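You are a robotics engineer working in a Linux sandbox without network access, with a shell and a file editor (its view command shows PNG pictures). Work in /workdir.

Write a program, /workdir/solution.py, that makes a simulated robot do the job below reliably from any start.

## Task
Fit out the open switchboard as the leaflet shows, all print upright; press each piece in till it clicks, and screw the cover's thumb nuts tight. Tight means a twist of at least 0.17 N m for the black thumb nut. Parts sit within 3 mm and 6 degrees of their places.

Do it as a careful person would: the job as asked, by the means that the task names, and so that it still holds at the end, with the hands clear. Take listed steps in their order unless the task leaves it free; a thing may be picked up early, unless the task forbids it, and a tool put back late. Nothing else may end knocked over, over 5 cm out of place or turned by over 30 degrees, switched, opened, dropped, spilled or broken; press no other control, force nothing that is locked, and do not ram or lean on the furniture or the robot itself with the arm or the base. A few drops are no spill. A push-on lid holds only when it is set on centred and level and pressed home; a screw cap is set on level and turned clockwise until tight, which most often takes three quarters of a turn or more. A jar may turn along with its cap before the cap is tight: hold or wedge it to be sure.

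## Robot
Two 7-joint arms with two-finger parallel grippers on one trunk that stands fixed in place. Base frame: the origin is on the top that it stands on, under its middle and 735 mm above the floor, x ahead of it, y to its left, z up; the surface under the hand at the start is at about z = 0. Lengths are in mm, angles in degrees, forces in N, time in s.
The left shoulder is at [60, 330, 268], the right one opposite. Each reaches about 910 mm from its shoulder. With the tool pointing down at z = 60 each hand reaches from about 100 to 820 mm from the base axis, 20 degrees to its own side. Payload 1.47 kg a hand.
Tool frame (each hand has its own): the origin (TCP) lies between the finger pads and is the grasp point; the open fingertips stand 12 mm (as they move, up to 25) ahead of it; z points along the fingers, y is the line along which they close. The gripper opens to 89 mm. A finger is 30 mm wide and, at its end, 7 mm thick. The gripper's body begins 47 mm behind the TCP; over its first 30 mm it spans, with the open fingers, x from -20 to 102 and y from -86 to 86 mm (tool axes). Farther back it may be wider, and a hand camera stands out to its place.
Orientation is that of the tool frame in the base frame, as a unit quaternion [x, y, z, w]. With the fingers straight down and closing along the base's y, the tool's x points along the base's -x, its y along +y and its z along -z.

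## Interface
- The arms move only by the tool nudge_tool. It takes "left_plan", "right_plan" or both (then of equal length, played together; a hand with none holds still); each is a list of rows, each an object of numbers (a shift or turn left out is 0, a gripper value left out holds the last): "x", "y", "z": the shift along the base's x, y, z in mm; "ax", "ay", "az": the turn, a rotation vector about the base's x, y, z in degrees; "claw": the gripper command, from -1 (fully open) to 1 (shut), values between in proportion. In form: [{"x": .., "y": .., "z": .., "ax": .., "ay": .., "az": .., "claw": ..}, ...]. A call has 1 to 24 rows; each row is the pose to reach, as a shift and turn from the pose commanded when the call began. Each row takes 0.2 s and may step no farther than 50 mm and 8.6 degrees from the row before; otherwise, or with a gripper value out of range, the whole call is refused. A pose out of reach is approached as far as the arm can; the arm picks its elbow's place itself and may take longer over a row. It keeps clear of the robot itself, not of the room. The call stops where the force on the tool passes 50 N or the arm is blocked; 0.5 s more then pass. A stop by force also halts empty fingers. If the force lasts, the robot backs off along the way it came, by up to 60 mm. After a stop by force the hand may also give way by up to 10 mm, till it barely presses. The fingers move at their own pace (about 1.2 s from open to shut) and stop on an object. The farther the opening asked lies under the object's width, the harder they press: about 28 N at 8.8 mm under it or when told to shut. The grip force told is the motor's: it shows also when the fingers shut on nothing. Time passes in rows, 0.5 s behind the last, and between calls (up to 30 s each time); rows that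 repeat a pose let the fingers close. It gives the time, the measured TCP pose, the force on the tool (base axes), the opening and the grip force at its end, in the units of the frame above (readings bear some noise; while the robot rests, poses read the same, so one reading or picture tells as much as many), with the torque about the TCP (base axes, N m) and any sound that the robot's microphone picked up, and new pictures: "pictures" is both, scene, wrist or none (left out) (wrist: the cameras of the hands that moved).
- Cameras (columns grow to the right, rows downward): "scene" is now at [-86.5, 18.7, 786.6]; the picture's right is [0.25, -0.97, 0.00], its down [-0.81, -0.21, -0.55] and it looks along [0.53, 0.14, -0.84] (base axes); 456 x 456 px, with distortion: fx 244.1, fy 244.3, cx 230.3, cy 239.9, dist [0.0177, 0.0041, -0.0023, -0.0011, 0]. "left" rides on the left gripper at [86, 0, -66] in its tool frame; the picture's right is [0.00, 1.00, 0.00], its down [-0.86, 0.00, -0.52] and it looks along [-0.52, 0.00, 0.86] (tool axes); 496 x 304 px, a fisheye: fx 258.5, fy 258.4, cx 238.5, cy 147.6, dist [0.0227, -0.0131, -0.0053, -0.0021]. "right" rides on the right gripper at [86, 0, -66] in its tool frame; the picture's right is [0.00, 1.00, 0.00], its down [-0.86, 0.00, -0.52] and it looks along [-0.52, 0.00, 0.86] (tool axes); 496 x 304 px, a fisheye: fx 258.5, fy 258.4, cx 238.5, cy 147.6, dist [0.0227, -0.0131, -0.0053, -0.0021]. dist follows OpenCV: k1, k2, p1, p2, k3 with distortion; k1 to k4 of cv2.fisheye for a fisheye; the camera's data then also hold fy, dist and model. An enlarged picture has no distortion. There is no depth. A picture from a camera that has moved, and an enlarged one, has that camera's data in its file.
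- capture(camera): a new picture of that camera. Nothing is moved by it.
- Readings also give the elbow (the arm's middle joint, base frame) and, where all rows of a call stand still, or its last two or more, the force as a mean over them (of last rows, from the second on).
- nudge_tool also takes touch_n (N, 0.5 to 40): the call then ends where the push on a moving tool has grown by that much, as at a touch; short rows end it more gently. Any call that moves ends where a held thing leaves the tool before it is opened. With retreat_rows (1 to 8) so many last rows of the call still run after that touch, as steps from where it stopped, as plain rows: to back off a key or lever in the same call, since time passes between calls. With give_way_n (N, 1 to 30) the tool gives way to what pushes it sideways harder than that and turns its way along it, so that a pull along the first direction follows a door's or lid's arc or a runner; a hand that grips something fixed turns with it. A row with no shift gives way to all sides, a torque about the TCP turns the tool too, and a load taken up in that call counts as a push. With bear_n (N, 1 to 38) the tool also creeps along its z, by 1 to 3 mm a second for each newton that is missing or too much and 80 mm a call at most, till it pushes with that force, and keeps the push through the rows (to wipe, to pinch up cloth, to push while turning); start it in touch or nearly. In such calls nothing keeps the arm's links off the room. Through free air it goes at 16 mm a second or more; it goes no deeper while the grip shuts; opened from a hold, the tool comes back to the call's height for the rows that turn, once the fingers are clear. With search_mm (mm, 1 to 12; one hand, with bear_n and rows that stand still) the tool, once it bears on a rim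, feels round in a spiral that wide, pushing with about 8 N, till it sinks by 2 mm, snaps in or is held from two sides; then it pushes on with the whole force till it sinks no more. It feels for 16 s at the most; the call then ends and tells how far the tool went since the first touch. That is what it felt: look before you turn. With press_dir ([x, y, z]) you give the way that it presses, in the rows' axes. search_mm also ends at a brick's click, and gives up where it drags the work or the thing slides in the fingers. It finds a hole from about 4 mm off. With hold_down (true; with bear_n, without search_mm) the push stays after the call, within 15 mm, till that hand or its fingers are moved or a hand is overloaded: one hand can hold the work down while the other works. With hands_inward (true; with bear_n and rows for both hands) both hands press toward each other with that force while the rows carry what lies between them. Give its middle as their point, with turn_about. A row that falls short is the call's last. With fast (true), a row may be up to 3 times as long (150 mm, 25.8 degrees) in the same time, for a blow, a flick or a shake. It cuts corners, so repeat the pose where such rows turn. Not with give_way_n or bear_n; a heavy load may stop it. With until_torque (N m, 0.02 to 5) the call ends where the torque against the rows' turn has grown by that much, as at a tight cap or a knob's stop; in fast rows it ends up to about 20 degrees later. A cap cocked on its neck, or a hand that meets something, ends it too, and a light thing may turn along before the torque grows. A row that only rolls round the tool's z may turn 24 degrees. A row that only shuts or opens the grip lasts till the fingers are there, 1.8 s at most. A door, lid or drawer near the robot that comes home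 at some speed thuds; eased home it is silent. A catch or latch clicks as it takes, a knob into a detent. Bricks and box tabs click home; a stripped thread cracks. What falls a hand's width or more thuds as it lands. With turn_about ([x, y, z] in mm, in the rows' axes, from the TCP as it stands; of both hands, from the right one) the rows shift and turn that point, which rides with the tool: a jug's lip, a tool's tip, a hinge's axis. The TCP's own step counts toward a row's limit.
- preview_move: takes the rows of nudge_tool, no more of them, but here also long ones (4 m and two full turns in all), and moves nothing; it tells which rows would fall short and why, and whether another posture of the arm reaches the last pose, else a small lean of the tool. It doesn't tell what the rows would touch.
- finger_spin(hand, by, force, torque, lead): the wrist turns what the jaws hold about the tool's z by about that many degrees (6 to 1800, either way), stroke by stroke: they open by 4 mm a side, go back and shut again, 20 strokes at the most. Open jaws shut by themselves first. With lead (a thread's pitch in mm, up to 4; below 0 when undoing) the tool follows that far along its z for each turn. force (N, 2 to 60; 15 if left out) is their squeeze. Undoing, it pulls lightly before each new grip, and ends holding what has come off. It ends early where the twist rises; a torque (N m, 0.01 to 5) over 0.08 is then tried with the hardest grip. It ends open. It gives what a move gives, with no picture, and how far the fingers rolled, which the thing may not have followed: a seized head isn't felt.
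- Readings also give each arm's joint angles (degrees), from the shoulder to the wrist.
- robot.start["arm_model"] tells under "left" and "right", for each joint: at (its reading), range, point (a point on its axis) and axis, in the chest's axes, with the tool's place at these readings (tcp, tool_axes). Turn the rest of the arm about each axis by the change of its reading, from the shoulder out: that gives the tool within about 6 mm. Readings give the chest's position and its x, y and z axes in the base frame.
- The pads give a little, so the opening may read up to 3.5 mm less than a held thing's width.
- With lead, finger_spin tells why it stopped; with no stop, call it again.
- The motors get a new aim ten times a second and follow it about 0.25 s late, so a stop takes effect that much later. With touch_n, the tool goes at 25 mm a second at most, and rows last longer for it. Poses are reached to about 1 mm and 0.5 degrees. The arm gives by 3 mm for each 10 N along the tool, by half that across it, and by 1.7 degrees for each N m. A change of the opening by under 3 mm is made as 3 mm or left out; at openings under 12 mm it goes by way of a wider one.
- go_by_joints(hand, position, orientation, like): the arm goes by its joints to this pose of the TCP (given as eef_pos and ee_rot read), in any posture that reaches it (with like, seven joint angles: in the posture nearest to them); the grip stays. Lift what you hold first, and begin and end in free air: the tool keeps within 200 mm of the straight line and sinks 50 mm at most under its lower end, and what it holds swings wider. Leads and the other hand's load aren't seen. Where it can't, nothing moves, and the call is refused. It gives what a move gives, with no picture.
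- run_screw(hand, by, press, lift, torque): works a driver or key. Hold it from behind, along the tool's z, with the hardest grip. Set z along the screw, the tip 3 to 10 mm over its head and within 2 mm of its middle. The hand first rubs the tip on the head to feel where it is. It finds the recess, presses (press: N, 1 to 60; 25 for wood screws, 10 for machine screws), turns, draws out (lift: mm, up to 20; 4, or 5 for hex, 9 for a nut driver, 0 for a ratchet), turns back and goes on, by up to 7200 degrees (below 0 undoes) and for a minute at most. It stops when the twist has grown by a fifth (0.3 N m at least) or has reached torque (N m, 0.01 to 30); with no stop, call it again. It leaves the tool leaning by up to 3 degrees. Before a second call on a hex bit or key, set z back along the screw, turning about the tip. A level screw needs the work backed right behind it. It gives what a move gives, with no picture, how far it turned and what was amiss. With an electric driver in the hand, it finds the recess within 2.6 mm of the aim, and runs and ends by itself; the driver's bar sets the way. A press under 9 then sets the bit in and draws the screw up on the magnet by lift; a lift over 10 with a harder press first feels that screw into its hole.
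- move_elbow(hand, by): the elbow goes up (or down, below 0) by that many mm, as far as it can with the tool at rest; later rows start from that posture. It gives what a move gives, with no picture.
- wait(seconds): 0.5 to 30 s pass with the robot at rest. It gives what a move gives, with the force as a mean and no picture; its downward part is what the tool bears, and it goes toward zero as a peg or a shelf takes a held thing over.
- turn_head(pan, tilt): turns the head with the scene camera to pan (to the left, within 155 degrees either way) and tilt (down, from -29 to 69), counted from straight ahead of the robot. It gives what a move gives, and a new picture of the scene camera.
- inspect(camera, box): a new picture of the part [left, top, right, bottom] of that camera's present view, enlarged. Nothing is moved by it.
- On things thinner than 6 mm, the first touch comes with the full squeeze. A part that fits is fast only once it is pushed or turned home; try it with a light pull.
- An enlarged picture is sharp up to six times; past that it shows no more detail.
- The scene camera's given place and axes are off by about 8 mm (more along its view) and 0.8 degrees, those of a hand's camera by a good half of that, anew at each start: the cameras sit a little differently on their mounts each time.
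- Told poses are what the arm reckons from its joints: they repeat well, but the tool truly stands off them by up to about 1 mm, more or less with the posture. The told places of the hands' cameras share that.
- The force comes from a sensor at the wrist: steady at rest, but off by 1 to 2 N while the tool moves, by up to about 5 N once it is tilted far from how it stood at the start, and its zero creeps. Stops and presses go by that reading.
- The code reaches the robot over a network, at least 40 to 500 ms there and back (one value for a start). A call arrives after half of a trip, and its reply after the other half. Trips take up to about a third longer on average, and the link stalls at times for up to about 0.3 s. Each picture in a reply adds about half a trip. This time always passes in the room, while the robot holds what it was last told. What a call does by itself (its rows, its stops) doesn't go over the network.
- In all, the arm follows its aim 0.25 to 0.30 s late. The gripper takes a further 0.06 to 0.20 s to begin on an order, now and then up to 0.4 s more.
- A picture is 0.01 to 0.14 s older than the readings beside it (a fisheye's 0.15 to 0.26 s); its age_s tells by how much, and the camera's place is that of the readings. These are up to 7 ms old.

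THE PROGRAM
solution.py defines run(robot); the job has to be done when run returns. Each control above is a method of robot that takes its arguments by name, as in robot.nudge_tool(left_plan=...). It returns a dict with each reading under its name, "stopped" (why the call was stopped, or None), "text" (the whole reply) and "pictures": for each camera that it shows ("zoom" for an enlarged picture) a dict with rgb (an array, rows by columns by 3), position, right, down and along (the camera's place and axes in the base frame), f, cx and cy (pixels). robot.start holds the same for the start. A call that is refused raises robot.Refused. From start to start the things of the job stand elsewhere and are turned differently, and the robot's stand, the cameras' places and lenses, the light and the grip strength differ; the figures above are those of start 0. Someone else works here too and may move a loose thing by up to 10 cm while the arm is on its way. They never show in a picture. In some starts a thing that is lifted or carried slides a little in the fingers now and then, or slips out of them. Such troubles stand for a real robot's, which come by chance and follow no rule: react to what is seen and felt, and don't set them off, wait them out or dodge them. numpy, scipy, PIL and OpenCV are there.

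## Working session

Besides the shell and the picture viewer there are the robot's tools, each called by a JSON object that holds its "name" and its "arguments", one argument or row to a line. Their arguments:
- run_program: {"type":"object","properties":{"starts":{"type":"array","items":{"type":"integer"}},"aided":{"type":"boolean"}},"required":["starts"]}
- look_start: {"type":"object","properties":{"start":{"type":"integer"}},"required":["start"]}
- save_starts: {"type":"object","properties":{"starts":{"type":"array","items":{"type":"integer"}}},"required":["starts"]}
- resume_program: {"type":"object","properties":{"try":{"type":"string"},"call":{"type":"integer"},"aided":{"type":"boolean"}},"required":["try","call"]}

Start 0 reads:
time_s: 0.0
left_eef_pos: [409.7, 503.7, 318.2]
left_ee_rot: [-0.001, 1.0, -0.001, 0.001]
left_ft_force: [0.0, 0.0, 0.0]
left_moment: [0.0, 0.0, 0.0]
left_opening: 88.7
left_grasp_force: 0.0
left_joint angles: [-58.1, -19.6, 26.7, 119.5, 9.0, 78.3, 145.5]
left_elbow: [50.9, 271.0, 560.1]
right_eef_pos: [384.9, 74.4, 337.2]
right_ee_rot: [0.0, 1.0, 0.0, 0.0]
right_ft_force: [0.0, 0.0, 0.0]
right_moment: [0.0, 0.0, 0.0]
right_opening: 88.7
right_grasp_force: 0.0
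right_joint angles: [47.5, 8.0, 4.1, 89.3, -0.6, 82.6, -128.4]
right_elbow: [119.9, -259.0, 551.2]
chest position: [-0.1, 0.1, 268.1]
chest axes: [[1.0, 0.0004, 0.0], [-0.0004, 1.0, 0.0], [0.0, 0.0, 1.0]]
head pan, tilt: [14.3, 56.9]
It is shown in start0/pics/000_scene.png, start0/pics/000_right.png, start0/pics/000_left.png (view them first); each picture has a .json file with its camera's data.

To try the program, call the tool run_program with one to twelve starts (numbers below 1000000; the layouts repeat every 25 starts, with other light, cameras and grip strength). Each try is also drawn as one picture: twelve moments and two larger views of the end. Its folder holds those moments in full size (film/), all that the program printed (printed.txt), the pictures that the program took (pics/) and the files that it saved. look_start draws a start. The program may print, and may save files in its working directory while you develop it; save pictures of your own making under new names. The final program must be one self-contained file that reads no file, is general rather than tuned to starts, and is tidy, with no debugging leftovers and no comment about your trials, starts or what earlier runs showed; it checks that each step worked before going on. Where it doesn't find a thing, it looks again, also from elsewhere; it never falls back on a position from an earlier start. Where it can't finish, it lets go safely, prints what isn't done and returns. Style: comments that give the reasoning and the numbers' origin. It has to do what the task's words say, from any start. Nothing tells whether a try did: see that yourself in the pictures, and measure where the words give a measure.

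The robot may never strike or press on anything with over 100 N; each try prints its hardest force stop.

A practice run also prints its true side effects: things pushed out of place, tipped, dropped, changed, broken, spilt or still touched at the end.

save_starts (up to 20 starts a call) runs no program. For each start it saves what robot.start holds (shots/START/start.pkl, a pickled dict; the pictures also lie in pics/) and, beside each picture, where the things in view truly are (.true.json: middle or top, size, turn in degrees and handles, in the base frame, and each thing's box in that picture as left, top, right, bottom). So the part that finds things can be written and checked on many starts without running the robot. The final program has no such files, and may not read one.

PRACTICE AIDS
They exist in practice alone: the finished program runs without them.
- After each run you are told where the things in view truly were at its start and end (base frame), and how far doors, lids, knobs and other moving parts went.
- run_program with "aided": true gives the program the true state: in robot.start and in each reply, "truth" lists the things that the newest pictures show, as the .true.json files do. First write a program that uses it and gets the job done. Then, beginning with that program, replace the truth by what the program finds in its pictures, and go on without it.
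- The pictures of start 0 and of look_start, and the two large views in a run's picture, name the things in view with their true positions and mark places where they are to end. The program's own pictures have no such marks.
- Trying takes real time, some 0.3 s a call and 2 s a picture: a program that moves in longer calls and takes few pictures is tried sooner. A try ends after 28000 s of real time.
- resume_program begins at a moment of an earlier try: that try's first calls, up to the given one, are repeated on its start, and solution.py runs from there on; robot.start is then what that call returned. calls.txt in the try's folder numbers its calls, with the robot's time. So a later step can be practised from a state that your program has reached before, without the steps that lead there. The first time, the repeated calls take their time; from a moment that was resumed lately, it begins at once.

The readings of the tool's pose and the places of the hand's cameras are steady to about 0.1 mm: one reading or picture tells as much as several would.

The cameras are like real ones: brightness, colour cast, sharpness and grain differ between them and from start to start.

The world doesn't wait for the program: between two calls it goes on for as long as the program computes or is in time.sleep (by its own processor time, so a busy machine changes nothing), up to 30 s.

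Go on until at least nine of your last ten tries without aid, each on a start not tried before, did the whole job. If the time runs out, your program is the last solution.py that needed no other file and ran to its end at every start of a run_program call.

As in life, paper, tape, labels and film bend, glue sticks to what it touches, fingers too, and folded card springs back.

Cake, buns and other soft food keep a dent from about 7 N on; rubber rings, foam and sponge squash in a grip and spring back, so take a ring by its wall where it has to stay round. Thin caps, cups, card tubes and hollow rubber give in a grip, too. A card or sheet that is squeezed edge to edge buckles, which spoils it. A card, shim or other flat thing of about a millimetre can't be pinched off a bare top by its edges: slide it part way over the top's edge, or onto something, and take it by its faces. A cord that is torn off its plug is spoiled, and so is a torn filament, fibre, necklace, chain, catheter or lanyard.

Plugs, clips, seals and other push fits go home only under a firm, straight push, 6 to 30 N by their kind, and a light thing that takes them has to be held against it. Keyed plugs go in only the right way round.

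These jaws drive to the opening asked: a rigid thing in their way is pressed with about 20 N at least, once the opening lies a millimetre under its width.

```bash
cd /workdir; ls -laR . | head -50; cat start0/pics/*.json
```

```text
.:
total 16
drwxr-xr-x  4 agent agent 4096 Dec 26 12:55 .
drwxr-xr-x 22 root  root  4096 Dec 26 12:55 ..
drwxr-xr-x  2 agent agent 4096 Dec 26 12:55 pics
drwxr-xr-x  3 agent agent 4096 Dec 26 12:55 start0

./pics:
total 8
drwxr-xr-x 2 agent agent 4096 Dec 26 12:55 .
drwxr-xr-x 4 agent agent 4096 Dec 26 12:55 ..

./start0:
total 12
drwxr-xr-x 3 agent agent 4096 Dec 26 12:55 .
drwxr-xr-x 4 agent agent 4096 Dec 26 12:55 ..
drwxr-xr-x 2 agent agent 4096 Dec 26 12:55 pics

./start0/pics:
total 804
drwxr-xr-x 2 agent agent   4096 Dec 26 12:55 .
drwxr-xr-x 3 agent agent   4096 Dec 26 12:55 ..
-rw-r--r-- 1 agent agent    271 Jan  1  1970 000_left.json
-rw-r--r-- 1 agent agent 249839 Jan  1  1970 000_left.png
-rw-r--r-- 1 agent agent    267 Jan  1  1970 000_right.json
-rw-r--r-- 1 agent agent 231537 Jan  1  1970 000_right.png
-rw-r--r-- 1 agent agent    270 Jan  1  1970 000_scene.json
-rw-r--r-- 1 agent agent 318908 Jan  1  1970 000_scene.png
{"position": [322.9, 503.0, 384.8], "right": [-0.0028, 1.0, -0.0006], "down": [0.8557, 0.0026, 0.5174], "along": [0.5174, 0.0009, -0.8557], "f": 258.5, "cx": 238.5, "cy": 147.6, "fy": 258.4, "dist": [0.0227, -0.0131, -0.0053, -0.0021], "model": "fisheye", "age_s": 0.185}{"position": [298.2, 73.9, 403.6], "right": [-0.0007, 1.0, 0.002], "down": [0.856, -0.0005, 0.5168], "along": [0.5168, 0.0021, -0.856], "f": 258.5, "cx": 238.5, "cy": 147.6, "fy": 258.4, "dist": [0.0227, -0.0131, -0.0053, -0.0021], "model": "fisheye", "age_s": 0.235}{"position": [-86.5, 18.7, 786.6], "right": [0.2471, -0.969, 0.0], "down": [-0.8115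, -0.207, -0.5464], "along": [0.5294, 0.135, -0.8375], "f": 244.1, "cx": 230.3, "cy": 239.9, "fy": 244.3, "dist": [0.0177, 0.0041, -0.0023, -0.0011, 0], "model": "radial", "age_s": 0.092}
```

View /workdir/start0/pics/000_scene.png

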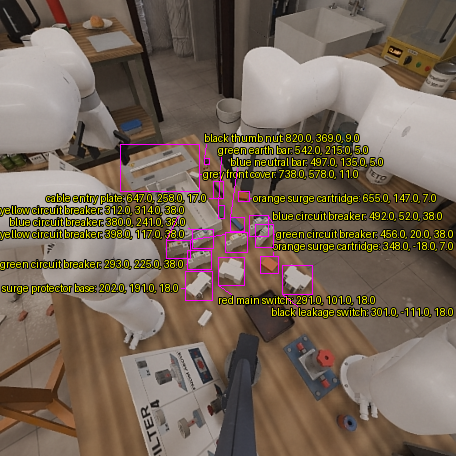

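View /workdir/start0/pics/000_right.png

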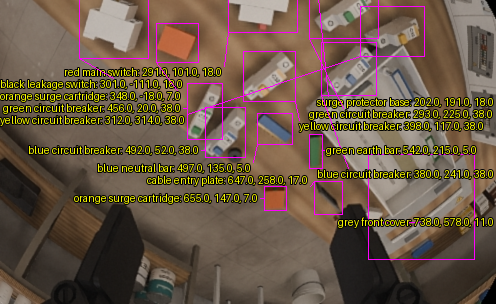

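View /workdir/start0/pics/000_left.png

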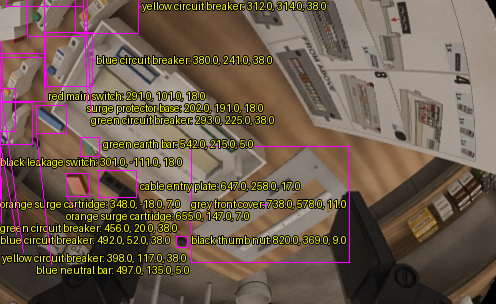

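{"name": "save_starts", "arguments": {
  "starts": [0,1,2,3,4,5,6,7,8,9,10,11,12,13,14,15,16,17,18,19]
}}

```text
shots/0: start.pkl, pics/000_scene.true.json, pics/000_right.true.json, pics/000_left.true.json
shots/1: start.pkl, pics/000_scene.true.json, pics/000_right.true.json, pics/000_left.true.json
shots/2: start.pkl, pics/000_scene.true.json, pics/000_right.true.json, pics/000_left.true.json
shots/3: start.pkl, pics/000_scene.true.json, pics/000_right.true.json, pics/000_left.true.json
shots/4: start.pkl, pics/000_scene.true.json, pics/000_right.true.json, pics/000_left.true.json
shots/5: start.pkl, pics/000_scene.true.json, pics/000_right.true.json, pics/000_left.true.json
shots/6: start.pkl, pics/000_scene.true.json, pics/000_right.true.json, pics/000_left.true.json
shots/7: start.pkl, pics/000_scene.true.json, pics/000_right.true.json, pics/000_left.true.json
shots/8: start.pkl, pics/000_scene.true.json, pics/000_right.true.json, pics/000_left.true.json
shots/9: start.pkl, pics/000_scene.true.json, pics/000_right.true.json, pics/000_left.true.json
shots/10: start.pkl, pics/000_scene.true.json, pics/000_right.true.json, pics/000_left.true.json
shots/11: start.pkl, pics/000_scene.true.json, pics/000_right.true.json, pics/000_left.true.json
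shots/12: start.pkl, pics/000_scene.true.json, pics/000_right.true.json, pics/000_left.true.json
shots/13: start.pkl, pics/000_scene.true.json, pics/000_right.true.json, pics/000_left.true.json
shots/14: start.pkl, pics/000_scene.true.json, pics/000_right.true.json, pics/000_left.true.json
shots/15: start.pkl, pics/000_scene.true.json, pics/000_right.true.json, pics/000_left.true.json
shots/16: start.pkl, pics/000_scene.true.json, pics/000_right.true.json, pics/000_left.true.json
shots/17: start.pkl, pics/000_scene.true.json, pics/000_right.true.json, pics/000_left.true.json
shots/18: start.pkl, pics/000_scene.true.json, pics/000_right.true.json, pics/000_left.true.json
shots/19: start.pkl, pics/000_scene.true.json, pics/000_right.true.json, pics/000_left.true.json
```

{"name": "look_start", "arguments": {
  "start": 1
}}

```text
time_s: 0.0
left_eef_pos: [386.9, 511.0, 342.4]
left_ee_rot: [-0.001, 1.0, -0.001, 0.0]
left_ft_force: [0.0, 0.0, 0.0]
left_moment: [0.0, 0.0, 0.0]
left_opening: 88.8
left_grasp_force: 0.2
left_joint angles: [-58.1, -22.5, 23.4, 118.2, 8.9, 82.7, 142.6]
left_elbow: [41.9, 262.0, 557.0]
right_eef_pos: [390.6, 26.2, 364.8]
right_ee_rot: [-0.001, 1.0, 0.0, 0.0]
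right_ft_force: [0.0, 0.0, 0.0]
right_moment: [0.0, 0.0, 0.0]
right_opening: 88.8
right_grasp_force: 0.0
right_joint angles: [42.2, 2.0, 5.1, 92.1, -0.2, 85.8, -132.8]
right_elbow: [103.0, -285.1, 559.1]
chest position: [-0.1, 0.0, 268.1]
chest axes: [[1.0, 0.0004, 0.0], [-0.0004, 1.0, 0.0], [0.0, 0.0, 1.0]]
head pan, tilt: [15.7, 58.1]
pictures: runs/002_start1/pics/000_scene.png, runs/002_start1/pics/000_right.png, runs/002_start1/pics/000_left.png
```

```bash
cd /workdir; ls shots/0 shots/0/pics; cat shots/0/pics/000_scene.true.json; echo; python3 -c "
import pickle
d=pickle.load(open('shots/0/start.pkl','rb'))
for k,v in d.items():
    if k=='pictures':
        for c,p in v.items():
            print(c,{kk:(vv.shape if kk=='rgb' else vv) for kk,vv in p.items()})
    else: print(k,':',v)
"; nproc; free -g; python3 -c "import cv2,scipy,numpy,sys;print(cv2.__version__,scipy.__version__,numpy.__version__,sys.version)"; pip list 2>/dev/null
```

```text
shots/0:
pics
start.pkl

shots/0/pics:
000_left.json
000_left.png
000_left.true.json
000_right.json
000_right.png
000_right.true.json
000_scene.json
000_scene.png
000_scene.true.json
{"time_s": 0.0, "things": [{"name": "grey front cover", "centre": [738.0, 578.0, 11.0], "size": [324.0, 186.0, 22.0], "yaw": 135.0, "tilt": 0, "foot_top_z": [0.0, 22.0], "box": [120, 144, 199, 191]}, {"name": "cable entry plate", "centre": [647.0, 258.0, 17.0], "size": [80.0, 10.0, 34.0], "yaw": 45.0, "tilt": 0, "foot_top_z": [0.0, 35.0], "box": [213, 181, 223, 198]}, {"name": "red main switch", "centre": [291.0, 101.0, 18.0], "size": [36.0, 80.0, 75.0], "yaw": -5.0, "tilt": 90, "foot_top_z": [0.0, 36.0], "box": [218, 257, 244, 285]}, {"name": "black leakage switch", "centre": [301.0, -111.0, 18.0], "size": [36.0, 80.0, 75.0], "yaw": 158.0, "tilt":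 90, "foot_top_z": [0.0, 36.0], "box": [282, 265, 312, 294]}, {"name": "surge protector base", "centre": [202.0, 191.0, 18.0], "size": [36.0, 80.0, 56.0], "yaw": 71.0, "tilt": 90, "foot_top_z": [0.0, 36.0], "box": [185, 271, 212, 300]}, {"name": "orange surge cartridge", "centre": [348.0, -18.0, 7.0], "size": [14.0, 39.0, 50.0], "yaw": 65.0, "tilt": 90, "foot_top_z": [0.0, 14.0], "box": [260, 256, 278, 273]}, {"name": "orange surge cartridge", "centre": [655.0, 147.0, 7.0], "size": [14.0, 39.0, 50.0], "yaw": -105.0, "tilt": 90, "foot_top_z": [0.0, 14.0], "box": [238, 191, 249, 201]}, {"name": "green circuit breaker", "centre": [456.0, 20.0, 38.0], "size": [18.0, 80.0, 75.0], "yaw": 61.0, "tilt": 0, "foot_top_z": [0.0, 75.0], "box": [255, 224, 273, 247]}, {"name": "green circuit breaker", "centre": [293.0, 225.0, 38.0], "size": [18.0, 80.0, 75.0], "yaw": 40.0, "tilt": 0, "foot_top_z": [0.0, 75.0], "box": [187, 250, 211, 269]}, {"name": "blue circuit breaker", "centre": [492.0, 52.0, 38.0], "size": [18.0, 80.0, 75.0], "yaw": 47.0, "tilt": 0, "foot_top_z": [0.0, 75.0], "box": [249, 215, 268, 236]}, {"name": "yellow circuit breaker", "centre": [398.0, 117.0, 38.0], "size": [18.0, 80.0, 75.0], "yaw": 42.0, "tilt": 0, "foot_top_z": [0.0, 75.0], "box": [225, 232, 247, 252]}, {"name": "blue circuit breaker", "centre": [380.0, 241.0, 38.0], "size": [18.0, 80.0, 75.0], "yaw": 50.0, "tilt": 8, "foot_top_z": [0.0, 77.0], "box": [192, 229, 213, 248]}, {"name": "yellow circuit breaker", "centre": [312.0, 314.0, 38.0], "size": [18.0, 80.0, 75.0], "yaw": 32.0, "tilt": 0, "foot_top_z": [0.0, 75.0], "box": [166, 240, 190, 258]}, {"name": "blue neutral bar", "centre": [497.0, 135.0, 5.0], "size": [64.0, 11.0, 22.0], "yaw": 52.0, "tilt": 90, "foot_top_z": [0.0, 11.0], "box": [230, 217, 244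, 231]}, {"name": "green earth bar", "centre": [542.0, 215.0, 5.0], "size": [64.0, 11.0, 22.0], "yaw": -171.0, "tilt": 90, "foot_top_z": [0.0, 11.0], "box": [218, 205, 224, 218]}, {"name": "black thumb nut", "centre": [820.0, 369.0, 9.0], "size": [25.0, 25.0, 17.0], "yaw": 63.0, "tilt": 0, "foot_top_z": [0.0, 17.0], "box": [204, 158, 209, 164]}]}
stopped : None
text : time_s: 0.0
left_eef_pos: [409.7, 503.7, 318.2]
left_ee_rot: [-0.001, 1.0, -0.001, 0.001]
left_ft_force: [0.0, 0.0, 0.0]
left_moment: [0.0, 0.0, 0.0]
left_opening: 88.7
left_grasp_force: 0.0
left_joint angles: [-58.1, -19.6, 26.7, 119.5, 9.0, 78.3, 145.5]
left_elbow: [50.9, 271.0, 560.1]
right_eef_pos: [384.9, 74.4, 337.2]
right_ee_rot: [0.0, 1.0, 0.0, 0.0]
right_ft_force: [0.0, 0.0, 0.0]
right_moment: [0.0, 0.0, 0.0]
right_opening: 88.7
right_grasp_force: 0.0
right_joint angles: [47.5, 8.0, 4.1, 89.3, -0.6, 82.6, -128.4]
right_elbow: [119.9, -259.0, 551.2]
chest position: [-0.1, 0.1, 268.1]
chest axes: [[1.0, 0.0004, 0.0], [-0.0004, 1.0, 0.0], [0.0, 0.0, 1.0]]
head pan, tilt: [14.3, 56.9]
time_s : 0.0
left_eef_pos : [409.7, 503.7, 318.2]
left_ee_rot : [-0.001, 1.0, -0.001, 0.001]
left_ft_force : [0.0, 0.0, 0.0]
left_moment : [0.0, 0.0, 0.0]
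left_opening : 88.7
left_grasp_force : 0.0
left_joint angles : [-58.1, -19.6, 26.7, 119.5, 9.0, 78.3, 145.5]
left_elbow : [50.9, 271.0, 560.1]
right_eef_pos : [384.9, 74.4, 337.2]
right_ee_rot : [0.0, 1.0, 0.0, 0.0]
right_ft_force : [0.0, 0.0, 0.0]
right_moment : [0.0, 0.0, 0.0]
right_opening : 88.7
right_grasp_force : 0.0
right_joint angles : [47.5, 8.0, 4.1, 89.3, -0.6, 82.6, -128.4]
right_elbow : [119.9, -259.0, 551.2]
chest position : [-0.1, 0.1, 268.1]
chest axes : [[1.0, 0.0004, 0.0], [-0.0004, 1.0, 0.0], [0.0, 0.0, 1.0]]
head pan, tilt : [14.3, 56.9]
scene {'position': array([-86.5,  18.7, 786.6]), 'right': array([ 0.2471, -0.969 ,  0.    ]), 'down': array([-0.8115, -0.207 , -0.5464]), 'along': array([ 0.5294,  0.135 , -0.8375]), 'f': 244.1, 'cx': 230.3, 'cy': 239.9, 'fy': 244.3, 'dist': array([ 0.0177,  0.0041, -0.0023, -0.0011,  0.    ]), 'model': 'radial', 'age_s': 0.092, 'rgb': (456, 456, 3)}
right {'position': array([298.2,  73.9, 403.6]), 'right': array([-7.e-04,  1.e+00,  2.e-03]), 'down': array([ 8.560e-01, -5.000e-04,  5.168e-01]), 'along': array([ 0.5168,  0.0021, -0.856 ]), 'f': 258.5, 'cx': 238.5, 'cy': 147.6, 'fy': 258.4, 'dist': array([ 0.0227, -0.0131, -0.0053, -0.0021]), 'model': 'fisheye', 'age_s': 0.235, 'rgb': (304, 496, 3)}
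left {'position': array([322.9, 503. , 384.8]), 'right': array([-2.8e-03,  1.0e+00, -6.0e-04]), 'down': array([0.8557, 0.0026, 0.5174]), 'along': array([ 0.5174,  0.0009, -0.8557]), 'f': 258.5, 'cx': 238.5, 'cy': 147.6, 'fy': 258.4, 'dist': array([ 0.0227, -0.0131, -0.0053, -0.0021]), 'model': 'fisheye', 'age_s': 0.185, 'rgb': (304, 496, 3)}
arm_model : {'left': {'at': [-58.1, -19.64, 26.69, 119.52, 8.98, 78.3, 145.49], 'range': [[-175.0, 175.0], [-116.0, 118.0], [-175.0, 175.0], [-3.0, 181.0], [-175.0, 175.0], [-95.0, 178.0], [-175.0, 175.0]], 'point': [[60.0, 330.0, 0.0], [60.0, 330.0, 0.0], [8.0, 246.4, 276.0], [51.3, 271.4, 291.8], [347.0, 460.7, 297.3], [347.0, 460.7, 297.3], [409.7, 503.7, 200.3]], 'axis': [[0.0, 0.0, -1.0], [-0.849, 0.5284, 0.0], [0.1776, 0.2854, -0.9418], [-0.535, 0.8313, 0.151], [-0.8063, -0.5557, 0.2028], [-0.5678, 0.8232, -0.0018], [-0.001, 0.0016, 1.0]], 'slides': [False, False, False, False, False, False, False], 'tcp': [409.8, 503.5, 50.5], 'tool_axes': [[-1.0, -0.0015, -0.001], [-0.0015, 1.0, -0.0016], [0.001, -0.0016, -1.0]]}, 'right': {'at': [47.46, 8.03, 4.12, 89.32, -0.57, 82.63, -128.36], 'range': [[-175.0, 175.0], [-116.0, 118.0], [-175.0, 175.0], [-3.0, 181.0], [-175.0, 175.0], [-95.0, 178.0], [-175.0, 175.0]], 'point': [[60.0, -330.0, 0.0], [60.0, -330.0, 0.0], [87.7, -299.8, 290.2], [119.9, -259.1, 282.9], [337.6, 14.4, 316.0], [337.6, 14.4, 316.0], [384.9, 74.1, 219.1]], 'axis': [[0.0, 0.0, 1.0], [-0.7368, 0.6761, 0.0], [0.0944, 0.1029, 0.9902], [-0.783, 0.6219, 0.01], [0.6159, 0.7774, -0.1275], [-0.7838, 0.621, 0.0002], [0.0003, 0.0007, -1.0]], 'slides': [False, False, False, False, False, False, False], 'tcp': [384.9, 74.2, 69.3], 'tool_axes': [[-1.0, 0.0005, -0.0003], [0.0005, 1.0, 0.0007], [0.0003, 0.0007, -1.0]]}}
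2
               total        used        free      shared  buff/cache   available
Mem:               3           0           3           0           0           3
Swap:              0           0           0
4.12.0 1.16.1 2.3.5 3.13.15 (main, Aug  5 2026, 12:25:43) [GCC 15.3.0]
```

View /workdir/runs/002_start1/pics/000_scene.png

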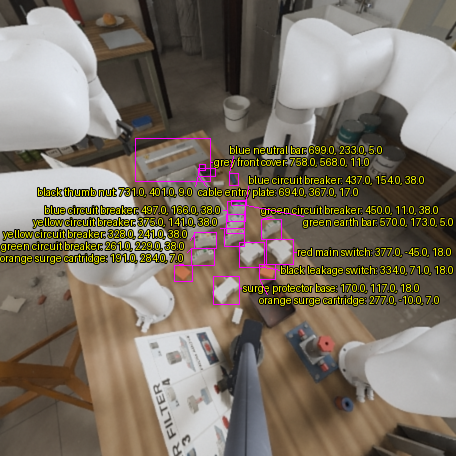

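```bash
cd /workdir; mkdir -p v; cat > mont.py <<'EOF'
import sys,cv2,numpy as np
def mont(files,out,cols=3,scale=1.0,labels=True):
    ims=[cv2.imread(f) if isinstance(f,str) else f for f in files]
    ims=[cv2.resize(i,None,fx=scale,fy=scale,interpolation=cv2.INTER_CUBIC if scale>1 else cv2.INTER_AREA) for i in ims]
    h=max(i.shape[0] for i in ims);w=max(i.shape[1] for i in ims)
    rows=(len(ims)+cols-1)//cols
    M=np.zeros((rows*h,cols*w,3),np.uint8)
    for k,i in enumerate(ims):
        r,c=divmod(k,cols)
        M[r*h:r*h+i.shape[0],c*w:c*w+i.shape[1]]=i
        if labels and isinstance(files[k],str):
            cv2.putText(M,'/'.join(files[k].split('/')[-3::2])[-30:],(c*w+3,r*h+12),0,0.4,(0,255,255),1)
    cv2.imwrite(out,M)
if __name__=='__main__':
    mont(sys.argv[4:],sys.argv[1],int(sys.argv[2]),float(sys.argv[3]))
EOF
python3 mont.py v/a.png 4 1 shots/{0,1,2,3,4,5,6,7,8,9,10,11}/pics/000_scene.png
python3 mont.py v/b.png 2 2 shots/{0,2}/pics/000_{right,left}.png
```

```text
(no output)
```

View /workdir/v/a.png

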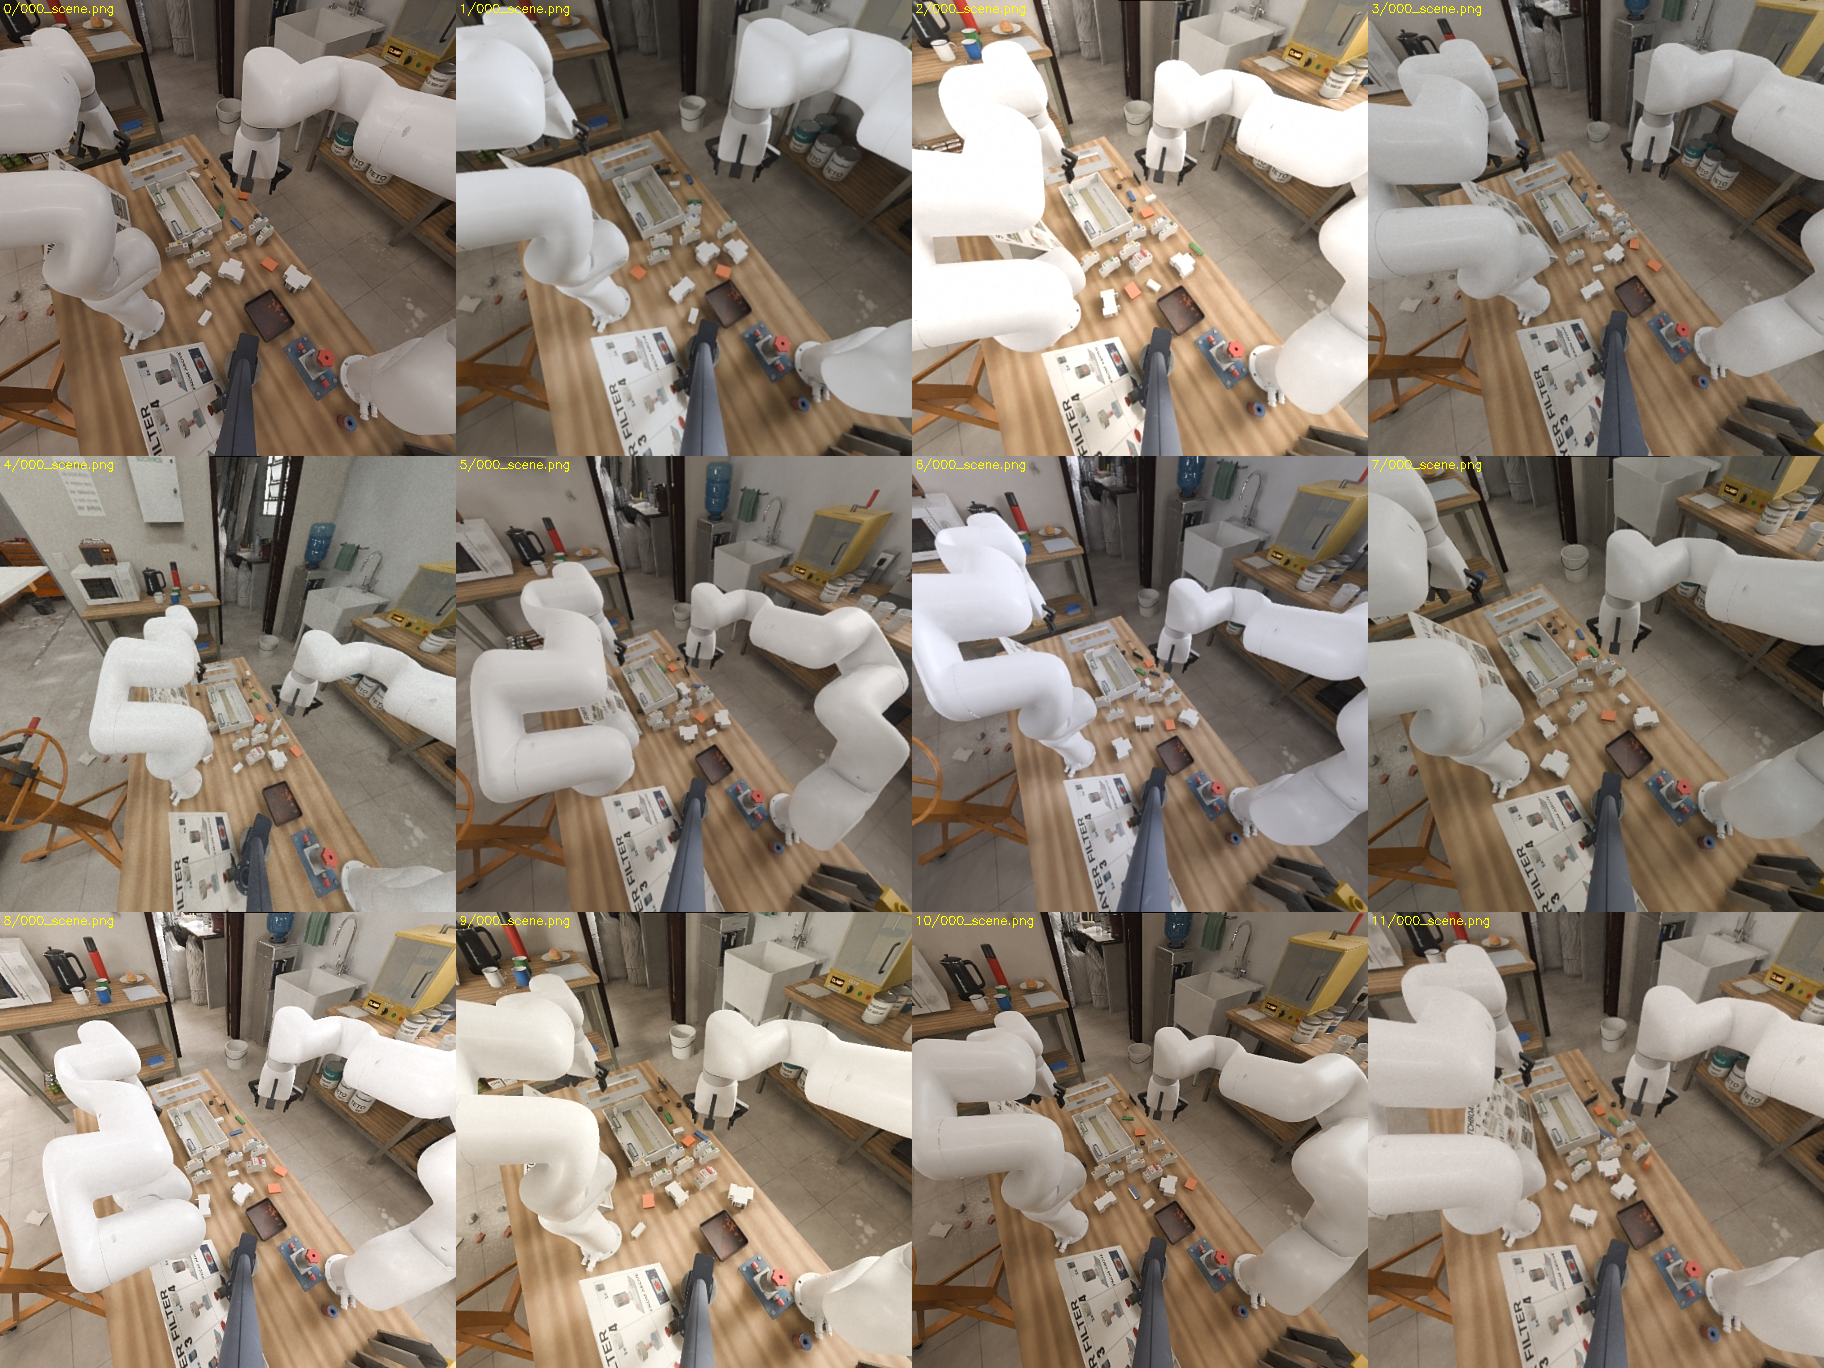

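View /workdir/v/b.png

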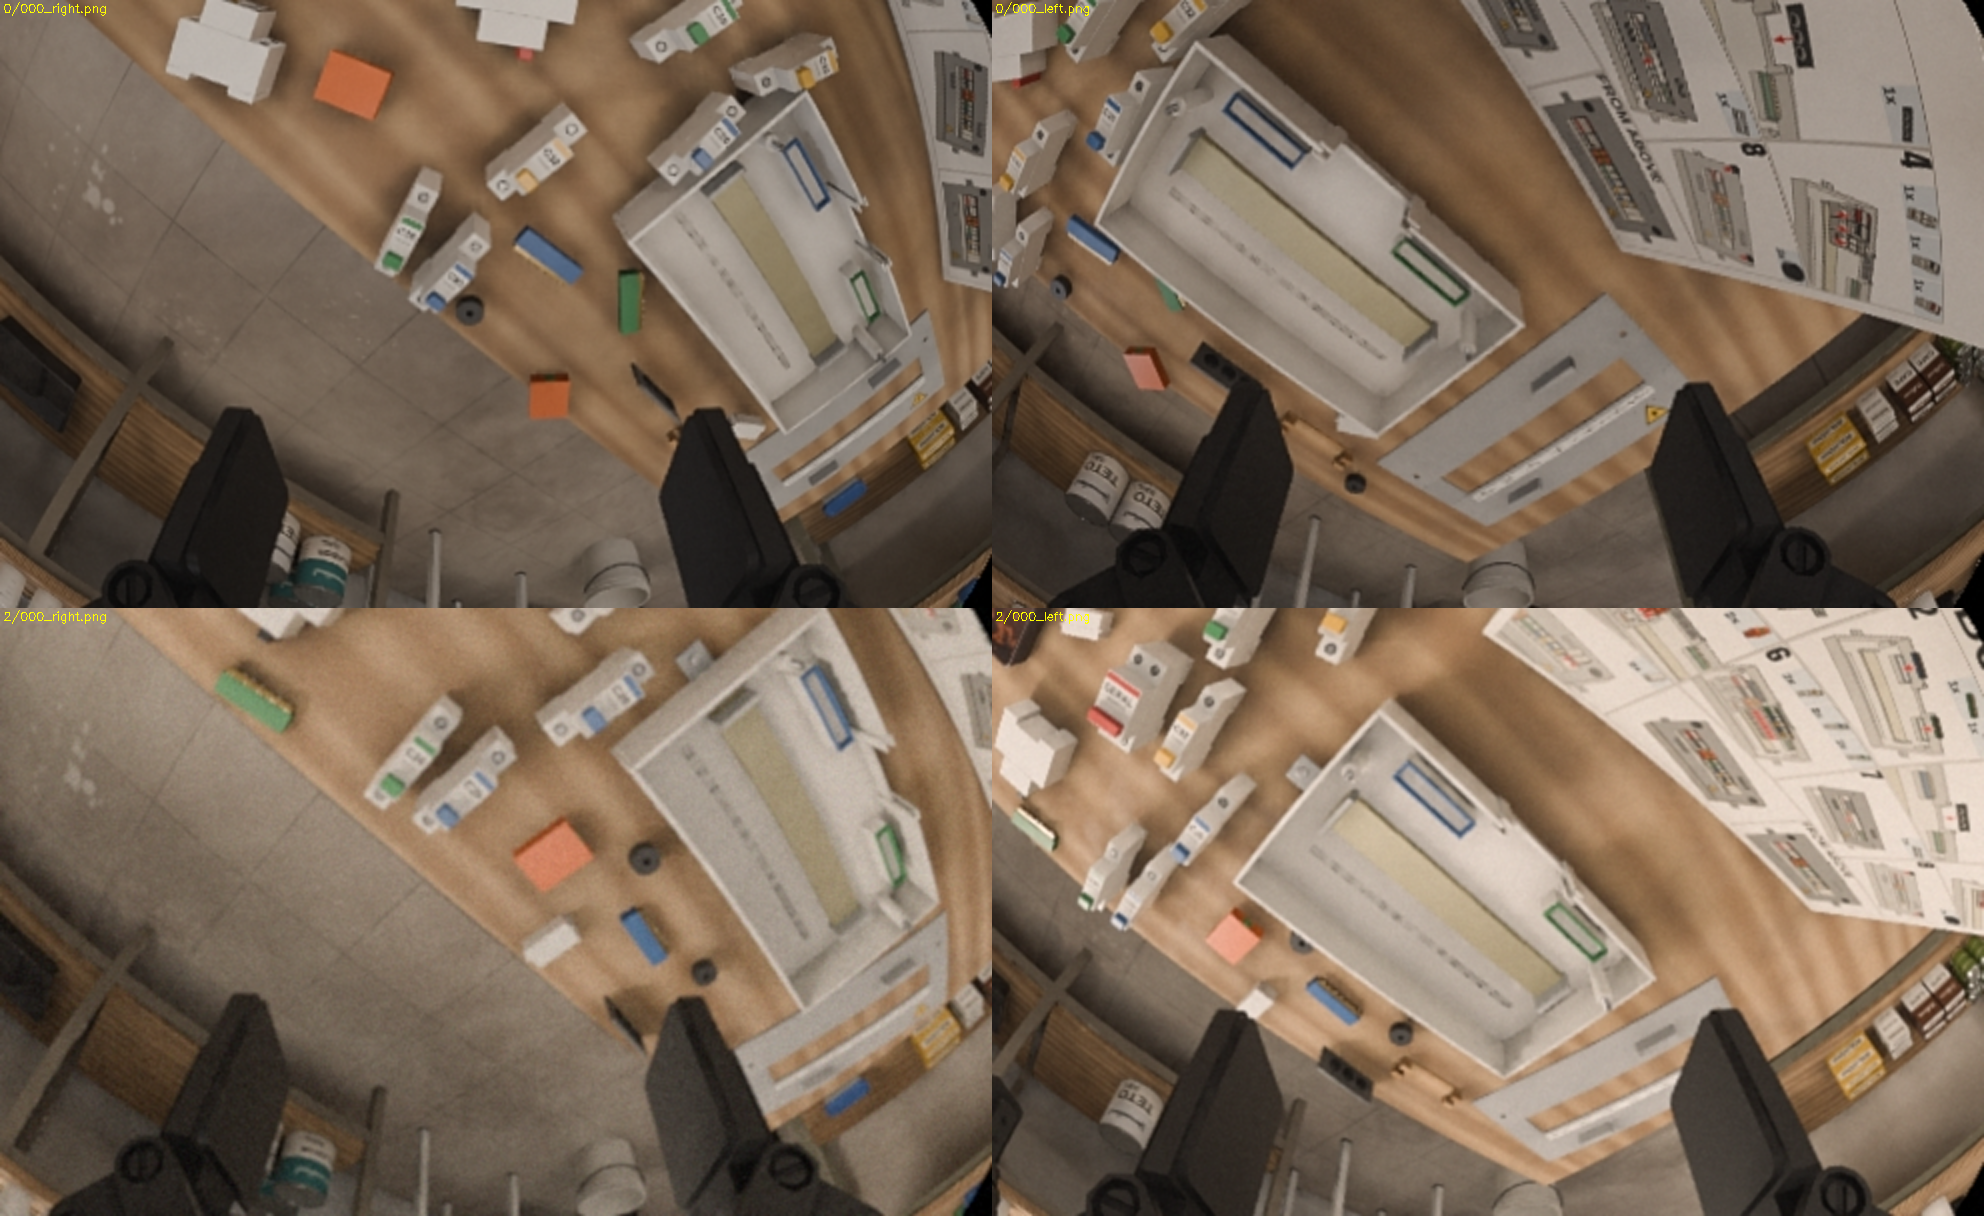

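{"name": "save_starts", "arguments": {
  "starts": [20,21,22,23,24,25,26,50]
}}

```text
shots/20: start.pkl, pics/000_scene.true.json, pics/000_right.true.json, pics/000_left.true.json
shots/21: start.pkl, pics/000_scene.true.json, pics/000_right.true.json, pics/000_left.true.json
shots/22: start.pkl, pics/000_scene.true.json, pics/000_right.true.json, pics/000_left.true.json
shots/23: start.pkl, pics/000_scene.true.json, pics/000_right.true.json, pics/000_left.true.json
shots/24: start.pkl, pics/000_scene.true.json, pics/000_right.true.json, pics/000_left.true.json
shots/25: start.pkl, pics/000_scene.true.json, pics/000_right.true.json, pics/000_left.true.json
shots/26: start.pkl, pics/000_scene.true.json, pics/000_right.true.json, pics/000_left.true.json
shots/50: start.pkl, pics/000_scene.true.json, pics/000_right.true.json, pics/000_left.true.json
```

```bash
cd /workdir; cat > tab.py <<'EOF'
import json,glob,sys,collections
for s in map(int,sys.argv[1:]):
    T={}
    for c in ('scene','left','right'):
        d=json.load(open(f'shots/{s}/pics/000_{c}.true.json'))
        for t in d['things']:
            T[(t['name'],tuple(t.get('centre',t.get('top',[0]))))]=t
    print('START',s,len(T))
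    for k in sorted(T):
        t=T[k]
        print('  ',t['name'].ljust(24),{a:b for a,b in t.items() if a not in('name','box')})
EOF
python3 tab.py 0 1 2 3 | sed "s/'//g"
```

```text
START 0 16
   black leakage switch     {centre: [301.0, -111.0, 18.0], size: [36.0, 80.0, 75.0], yaw: 158.0, tilt: 90, foot_top_z: [0.0, 36.0]}
   black thumb nut          {centre: [820.0, 369.0, 9.0], size: [25.0, 25.0, 17.0], yaw: 63.0, tilt: 0, foot_top_z: [0.0, 17.0]}
   blue circuit breaker     {centre: [380.0, 241.0, 38.0], size: [18.0, 80.0, 75.0], yaw: 50.0, tilt: 8, foot_top_z: [0.0, 77.0]}
   blue circuit breaker     {centre: [492.0, 52.0, 38.0], size: [18.0, 80.0, 75.0], yaw: 47.0, tilt: 0, foot_top_z: [0.0, 75.0]}
   blue neutral bar         {centre: [497.0, 135.0, 5.0], size: [64.0, 11.0, 22.0], yaw: 52.0, tilt: 90, foot_top_z: [0.0, 11.0]}
   cable entry plate        {centre: [647.0, 258.0, 17.0], size: [80.0, 10.0, 34.0], yaw: 45.0, tilt: 0, foot_top_z: [0.0, 35.0]}
   green circuit breaker    {centre: [293.0, 225.0, 38.0], size: [18.0, 80.0, 75.0], yaw: 40.0, tilt: 0, foot_top_z: [0.0, 75.0]}
   green circuit breaker    {centre: [456.0, 20.0, 38.0], size: [18.0, 80.0, 75.0], yaw: 61.0, tilt: 0, foot_top_z: [0.0, 75.0]}
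   green earth bar          {centre: [542.0, 215.0, 5.0], size: [64.0, 11.0, 22.0], yaw: -171.0, tilt: 90, foot_top_z: [0.0, 11.0]}
   grey front cover         {centre: [738.0, 578.0, 11.0], size: [324.0, 186.0, 22.0], yaw: 135.0, tilt: 0, foot_top_z: [0.0, 22.0]}
   orange surge cartridge   {centre: [348.0, -18.0, 7.0], size: [14.0, 39.0, 50.0], yaw: 65.0, tilt: 90, foot_top_z: [0.0, 14.0]}
   orange surge cartridge   {centre: [655.0, 147.0, 7.0], size: [14.0, 39.0, 50.0], yaw: -105.0, tilt: 90, foot_top_z: [0.0, 14.0]}
   red main switch          {centre: [291.0, 101.0, 18.0], size: [36.0, 80.0, 75.0], yaw: -5.0, tilt: 90, foot_top_z: [0.0, 36.0]}
   surge protector base     {centre: [202.0, 191.0, 18.0], size: [36.0, 80.0, 56.0], yaw: 71.0, tilt: 90, foot_top_z: [0.0, 36.0]}
   yellow circuit breaker   {centre: [312.0, 314.0, 38.0], size: [18.0, 80.0, 75.0], yaw: 32.0, tilt: 0, foot_top_z: [0.0, 75.0]}
   yellow circuit breaker   {centre: [398.0, 117.0, 38.0], size: [18.0, 80.0, 75.0], yaw: 42.0, tilt: 0, foot_top_z: [0.0, 75.0]}
START 1 16
   black leakage switch     {centre: [334.0, 71.0, 18.0], size: [36.0, 80.0, 75.0], yaw: 60.0, tilt: 90, foot_top_z: [0.0, 36.0]}
   black thumb nut          {centre: [731.0, 401.0, 9.0], size: [25.0, 25.0, 17.0], yaw: -169.0, tilt: 0, foot_top_z: [0.0, 17.0]}
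   blue circuit breaker     {centre: [437.0, 154.0, 38.0], size: [18.0, 80.0, 75.0], yaw: 56.0, tilt: 0, foot_top_z: [0.0, 75.0]}
   blue circuit breaker     {centre: [497.0, 166.0, 38.0], size: [18.0, 80.0, 75.0], yaw: 48.0, tilt: 0, foot_top_z: [0.0, 75.0]}
   blue neutral bar         {centre: [699.0, 233.0, 5.0], size: [64.0, 11.0, 22.0], yaw: 34.0, tilt: 90, foot_top_z: [0.0, 11.0]}
   cable entry plate        {centre: [694.0, 367.0, 17.0], size: [80.0, 10.0, 34.0], yaw: -64.0, tilt: 0, foot_top_z: [0.0, 35.0]}
   green circuit breaker    {centre: [261.0, 229.0, 38.0], size: [18.0, 80.0, 75.0], yaw: 37.0, tilt: 0, foot_top_z: [0.0, 75.0]}
   green circuit breaker    {centre: [450.0, 11.0, 38.0], size: [18.0, 80.0, 75.0], yaw: 48.0, tilt: 0, foot_top_z: [0.0, 75.0]}
   green earth bar          {centre: [570.0, 173.0, 5.0], size: [64.0, 11.0, 22.0], yaw: -75.0, tilt: 90, foot_top_z: [0.0, 11.0]}
   grey front cover         {centre: [758.0, 568.0, 11.0], size: [324.0, 186.0, 22.0], yaw: 135.0, tilt: 0, foot_top_z: [0.0, 22.0]}
   orange surge cartridge   {centre: [191.0, 284.0, 7.0], size: [14.0, 39.0, 50.0], yaw: 67.0, tilt: 90, foot_top_z: [0.0, 14.0]}
   orange surge cartridge   {centre: [277.0, -10.0, 7.0], size: [14.0, 39.0, 50.0], yaw: 85.0, tilt: 90, foot_top_z: [0.0, 14.0]}
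   red main switch          {centre: [377.0, -45.0, 18.0], size: [36.0, 80.0, 75.0], yaw: -33.0, tilt: 90, foot_top_z: [0.0, 36.0]}
   surge protector base     {centre: [170.0, 117.0, 18.0], size: [36.0, 80.0, 56.0], yaw: -117.0, tilt: 90, foot_top_z: [0.0, 36.0]}
   yellow circuit breaker   {centre: [328.0, 241.0, 38.0], size: [18.0, 80.0, 75.0], yaw: 26.0, tilt: 0, foot_top_z: [0.0, 75.0]}
   yellow circuit breaker   {centre: [375.0, 141.0, 38.0], size: [18.0, 80.0, 75.0], yaw: 43.0, tilt: 0, foot_top_z: [0.0, 75.0]}
START 2 16
   black leakage switch     {centre: [338.0, -38.0, 18.0], size: [36.0, 80.0, 75.0], yaw: -37.0, tilt: 90, foot_top_z: [0.0, 36.0]}
   black thumb nut          {centre: [545.0, 224.0, 9.0], size: [25.0, 25.0, 17.0], yaw: -44.0, tilt: 0, foot_top_z: [0.0, 17.0]}
   blue circuit breaker     {centre: [416.0, 166.0, 38.0], size: [18.0, 80.0, 75.0], yaw: 42.0, tilt: 0, foot_top_z: [0.0, 75.0]}
   blue circuit breaker     {centre: [479.0, 80.0, 38.0], size: [18.0, 80.0, 75.0], yaw: 44.0, tilt: 0, foot_top_z: [0.0, 75.0]}
   blue neutral bar         {centre: [625.0, 242.0, 5.0], size: [64.0, 11.0, 22.0], yaw: -141.0, tilt: 90, foot_top_z: [0.0, 11.0]}
   cable entry plate        {centre: [730.0, 241.0, 17.0], size: [80.0, 10.0, 34.0], yaw: -141.0, tilt: 0, foot_top_z: [0.0, 35.0]}
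   green circuit breaker    {centre: [256.0, 223.0, 38.0], size: [18.0, 80.0, 75.0], yaw: 54.0, tilt: 0, foot_top_z: [0.0, 75.0]}
   green circuit breaker    {centre: [458.0, 45.0, 38.0], size: [18.0, 80.0, 75.0], yaw: 49.0, tilt: 0, foot_top_z: [0.0, 75.0]}
   green earth bar          {centre: [417.0, -73.0, 5.0], size: [64.0, 11.0, 22.0], yaw: -127.0, tilt: 90, foot_top_z: [0.0, 11.0]}
   grey front cover         {centre: [770.0, 569.0, 11.0], size: [324.0, 186.0, 22.0], yaw: 127.0, tilt: 0, foot_top_z: [0.0, 22.0]}
   orange surge cartridge   {centre: [195.0, 123.0, 7.0], size: [14.0, 39.0, 50.0], yaw: -132.0, tilt: 90, foot_top_z: [0.0, 14.0]}
   orange surge cartridge   {centre: [545.0, 150.0, 7.0], size: [14.0, 39.0, 50.0], yaw: -49.0, tilt: 90, foot_top_z: [0.0, 14.0]}
   red main switch          {centre: [305.0, 120.0, 38.0], size: [36.0, 80.0, 75.0], yaw: 51.0, tilt: 0, foot_top_z: [0.0, 75.0]}
   surge protector base     {centre: [134.0, 181.0, 18.0], size: [36.0, 80.0, 56.0], yaw: 120.0, tilt: 90, foot_top_z: [0.0, 36.0]}
   yellow circuit breaker   {centre: [260.0, 302.0, 38.0], size: [18.0, 80.0, 75.0], yaw: 59.0, tilt: 0, foot_top_z: [0.0, 75.0]}
   yellow circuit breaker   {centre: [340.0, 170.0, 38.0], size: [18.0, 80.0, 75.0], yaw: 49.0, tilt: 0, foot_top_z: [0.0, 75.0]}
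START 3 16
   black leakage switch     {centre: [320.0, 58.0, 18.0], size: [36.0, 80.0, 75.0], yaw: -123.0, tilt: 90, foot_top_z: [0.0, 36.0]}
   black thumb nut          {centre: [723.0, 233.0, 9.0], size: [25.0, 25.0, 17.0], yaw: -101.0, tilt: 0, foot_top_z: [0.0, 17.0]}
   blue circuit breaker     {centre: [428.0, 193.0, 38.0], size: [18.0, 80.0, 75.0], yaw: 61.0, tilt: 0, foot_top_z: [0.0, 75.0]}
   blue circuit breaker     {centre: [463.0, 60.0, 38.0], size: [18.0, 80.0, 75.0], yaw: 35.0, tilt: 0, foot_top_z: [0.0, 75.0]}
   blue neutral bar         {centre: [635.0, 293.0, 5.0], size: [64.0, 11.0, 22.0], yaw: 4.0, tilt: 90, foot_top_z: [0.0, 11.0]}
   cable entry plate        {centre: [726.0, 403.0, 17.0], size: [80.0, 10.0, 34.0], yaw: 175.0, tilt: 0, foot_top_z: [0.0, 35.0]}
   green circuit breaker    {centre: [267.0, 225.0, 38.0], size: [18.0, 80.0, 75.0], yaw: 46.0, tilt: 0, foot_top_z: [0.0, 75.0]}
   green circuit breaker    {centre: [429.0, 19.0, 38.0], size: [18.0, 80.0, 75.0], yaw: 45.0, tilt: 0, foot_top_z: [0.0, 75.0]}
   green earth bar          {centre: [546.0, 243.0, 5.0], size: [64.0, 11.0, 22.0], yaw: 34.0, tilt: 90, foot_top_z: [0.0, 11.0]}
   grey front cover         {centre: [743.0, 614.0, 11.0], size: [324.0, 186.0, 22.0], yaw: 138.0, tilt: 0, foot_top_z: [0.0, 22.0]}
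   orange surge cartridge   {centre: [317.0, -109.0, 7.0], size: [14.0, 39.0, 50.0], yaw: -118.0, tilt: 90, foot_top_z: [0.0, 14.0]}
   orange surge cartridge   {centre: [403.0, -12.0, 7.0], size: [14.0, 39.0, 50.0], yaw: 97.0, tilt: 90, foot_top_z: [0.0, 14.0]}
   red main switch          {centre: [563.0, 148.0, 18.0], size: [36.0, 80.0, 75.0], yaw: -17.0, tilt: 90, foot_top_z: [0.0, 36.0]}
   surge protector base     {centre: [151.0, 121.0, 18.0], size: [36.0, 80.0, 56.0], yaw: -131.0, tilt: 90, foot_top_z: [0.0, 36.0]}
   yellow circuit breaker   {centre: [392.0, 147.0, 38.0], size: [18.0, 80.0, 75.0], yaw: 24.0, tilt: 0, foot_top_z: [0.0, 75.0]}
   yellow circuit breaker   {centre: [513.0, 77.0, 38.0], size: [18.0, 80.0, 75.0], yaw: 36.0, tilt: 0, foot_top_z: [0.0, 75.0]}
```

```bash
cd /workdir; cat > base.py <<'EOF'
import numpy as np, pickle, cv2
from scipy.spatial.transform import Rotation as Rot
DOWN=np.array([[-1,0,0],[0,1,0],[0,0,-1.]])
def Rz(a): return Rot.from_euler('z',a,degrees=True).as_matrix()
def Ry(a): return Rot.from_euler('y',a,degrees=True).as_matrix()
def Rx(a): return Rot.from_euler('x',a,degrees=True).as_matrix()
def down(yaw,tilt=0): return Rz(yaw)@Ry(-tilt)@DOWN
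def quat(R): return Rot.from_matrix(R).as_quat().tolist()
class B:
    def __init__(s,robot):
        s.r=robot; s.last=robot.start; s.n=0
    def pose(s,h):
        return np.array(s.last[h+'_eef_pos']),Rot.from_quat(s.last[h+'_ee_rot']).as_matrix()
    def call(s,name,**k):
        r=getattr(s.r,name)(**k)
        if 'left_eef_pos' in r: s.last=r
        return r
    def joints(s,h,p,R,**k):
        try:
            r=s.call('go_by_joints',hand=h,position=list(map(float,p)),orientation=quat(R),**k)
            print('joints',h,r[h+'_eef_pos'],r[h+'_joint angles'],r['stopped'])
        except s.r.Refused as e: print('refused',e)
    def move(s,h,p,R=None,claw=None,step=45,**k):
        p0,R0=s.pose(h)
        if R is None:R=R0
        d=np.array(p,float)-p0; rv=Rot.from_matrix(R@R0.T).as_rotvec(degrees=True)
        n=max(1,int(np.ceil(max(np.linalg.norm(d)/step,np.linalg.norm(rv)/8))))
        rows=[]
        for i in range(1,n+1):
            a=d*i/n;b=rv*i/n
            row=dict(x=a[0],y=a[1],z=a[2],ax=b[0],ay=b[1],az=b[2])
            if claw is not None: row['claw']=claw
            rows.append({q:float(w) for q,w in row.items()})
        r=s.call('nudge_tool',**{h+'_plan':rows},**k)
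        print('move',h,r[h+'_eef_pos'],r[h+'_joint angles'],r['stopped'])
        return r
    def save(s,name,r):
        pickle.dump(r,open(name+'.pkl','wb'))
        for c,p in r['pictures'].items():
            cv2.imwrite(f'{name}_{c}.png',p['rgb'][:,:,::-1])
EOF
cat base.py > solution.py; cat >> solution.py <<'EOF'
def run(robot):
    b=B(robot)
    b.move('right',[350,-200,340])
    b.joints('left',[440,360,300],down(135,25))
    r=robot.capture(camera='left'); b.save('l1',r)
    print(r['text'])
    r=robot.inspect(camera='left',box=[0,0,248,152]); b.save('l2',r)
    print(r['text']); print({k:(v.shape if k=='rgb' else v) for k,v in r['pictures']['zoom'].items()})
    r=robot.inspect(camera='left',box=[248,0,496,152]); b.save('l3',r)
    r=robot.inspect(camera='left',box=[200,100,280,150]); b.save('l4',r)
    print({k:(v.shape if k=='rgb' else v) for k,v in r['pictures']['zoom'].items()})
    r=robot.inspect(camera='left',box=[150,50,350,250]); b.save('l5',r)
    print({k:(v.shape if k=='rgb' else v) for k,v in r['pictures']['zoom'].items()})
    r=robot.inspect(camera='scene',box=[130,130,330,330]); b.save('s1',r)
    print({k:(v.shape if k=='rgb' else v) for k,v in r['pictures']['zoom'].items()})
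    print(r.get('truth'))
EOF
```

```text
(no output)
```

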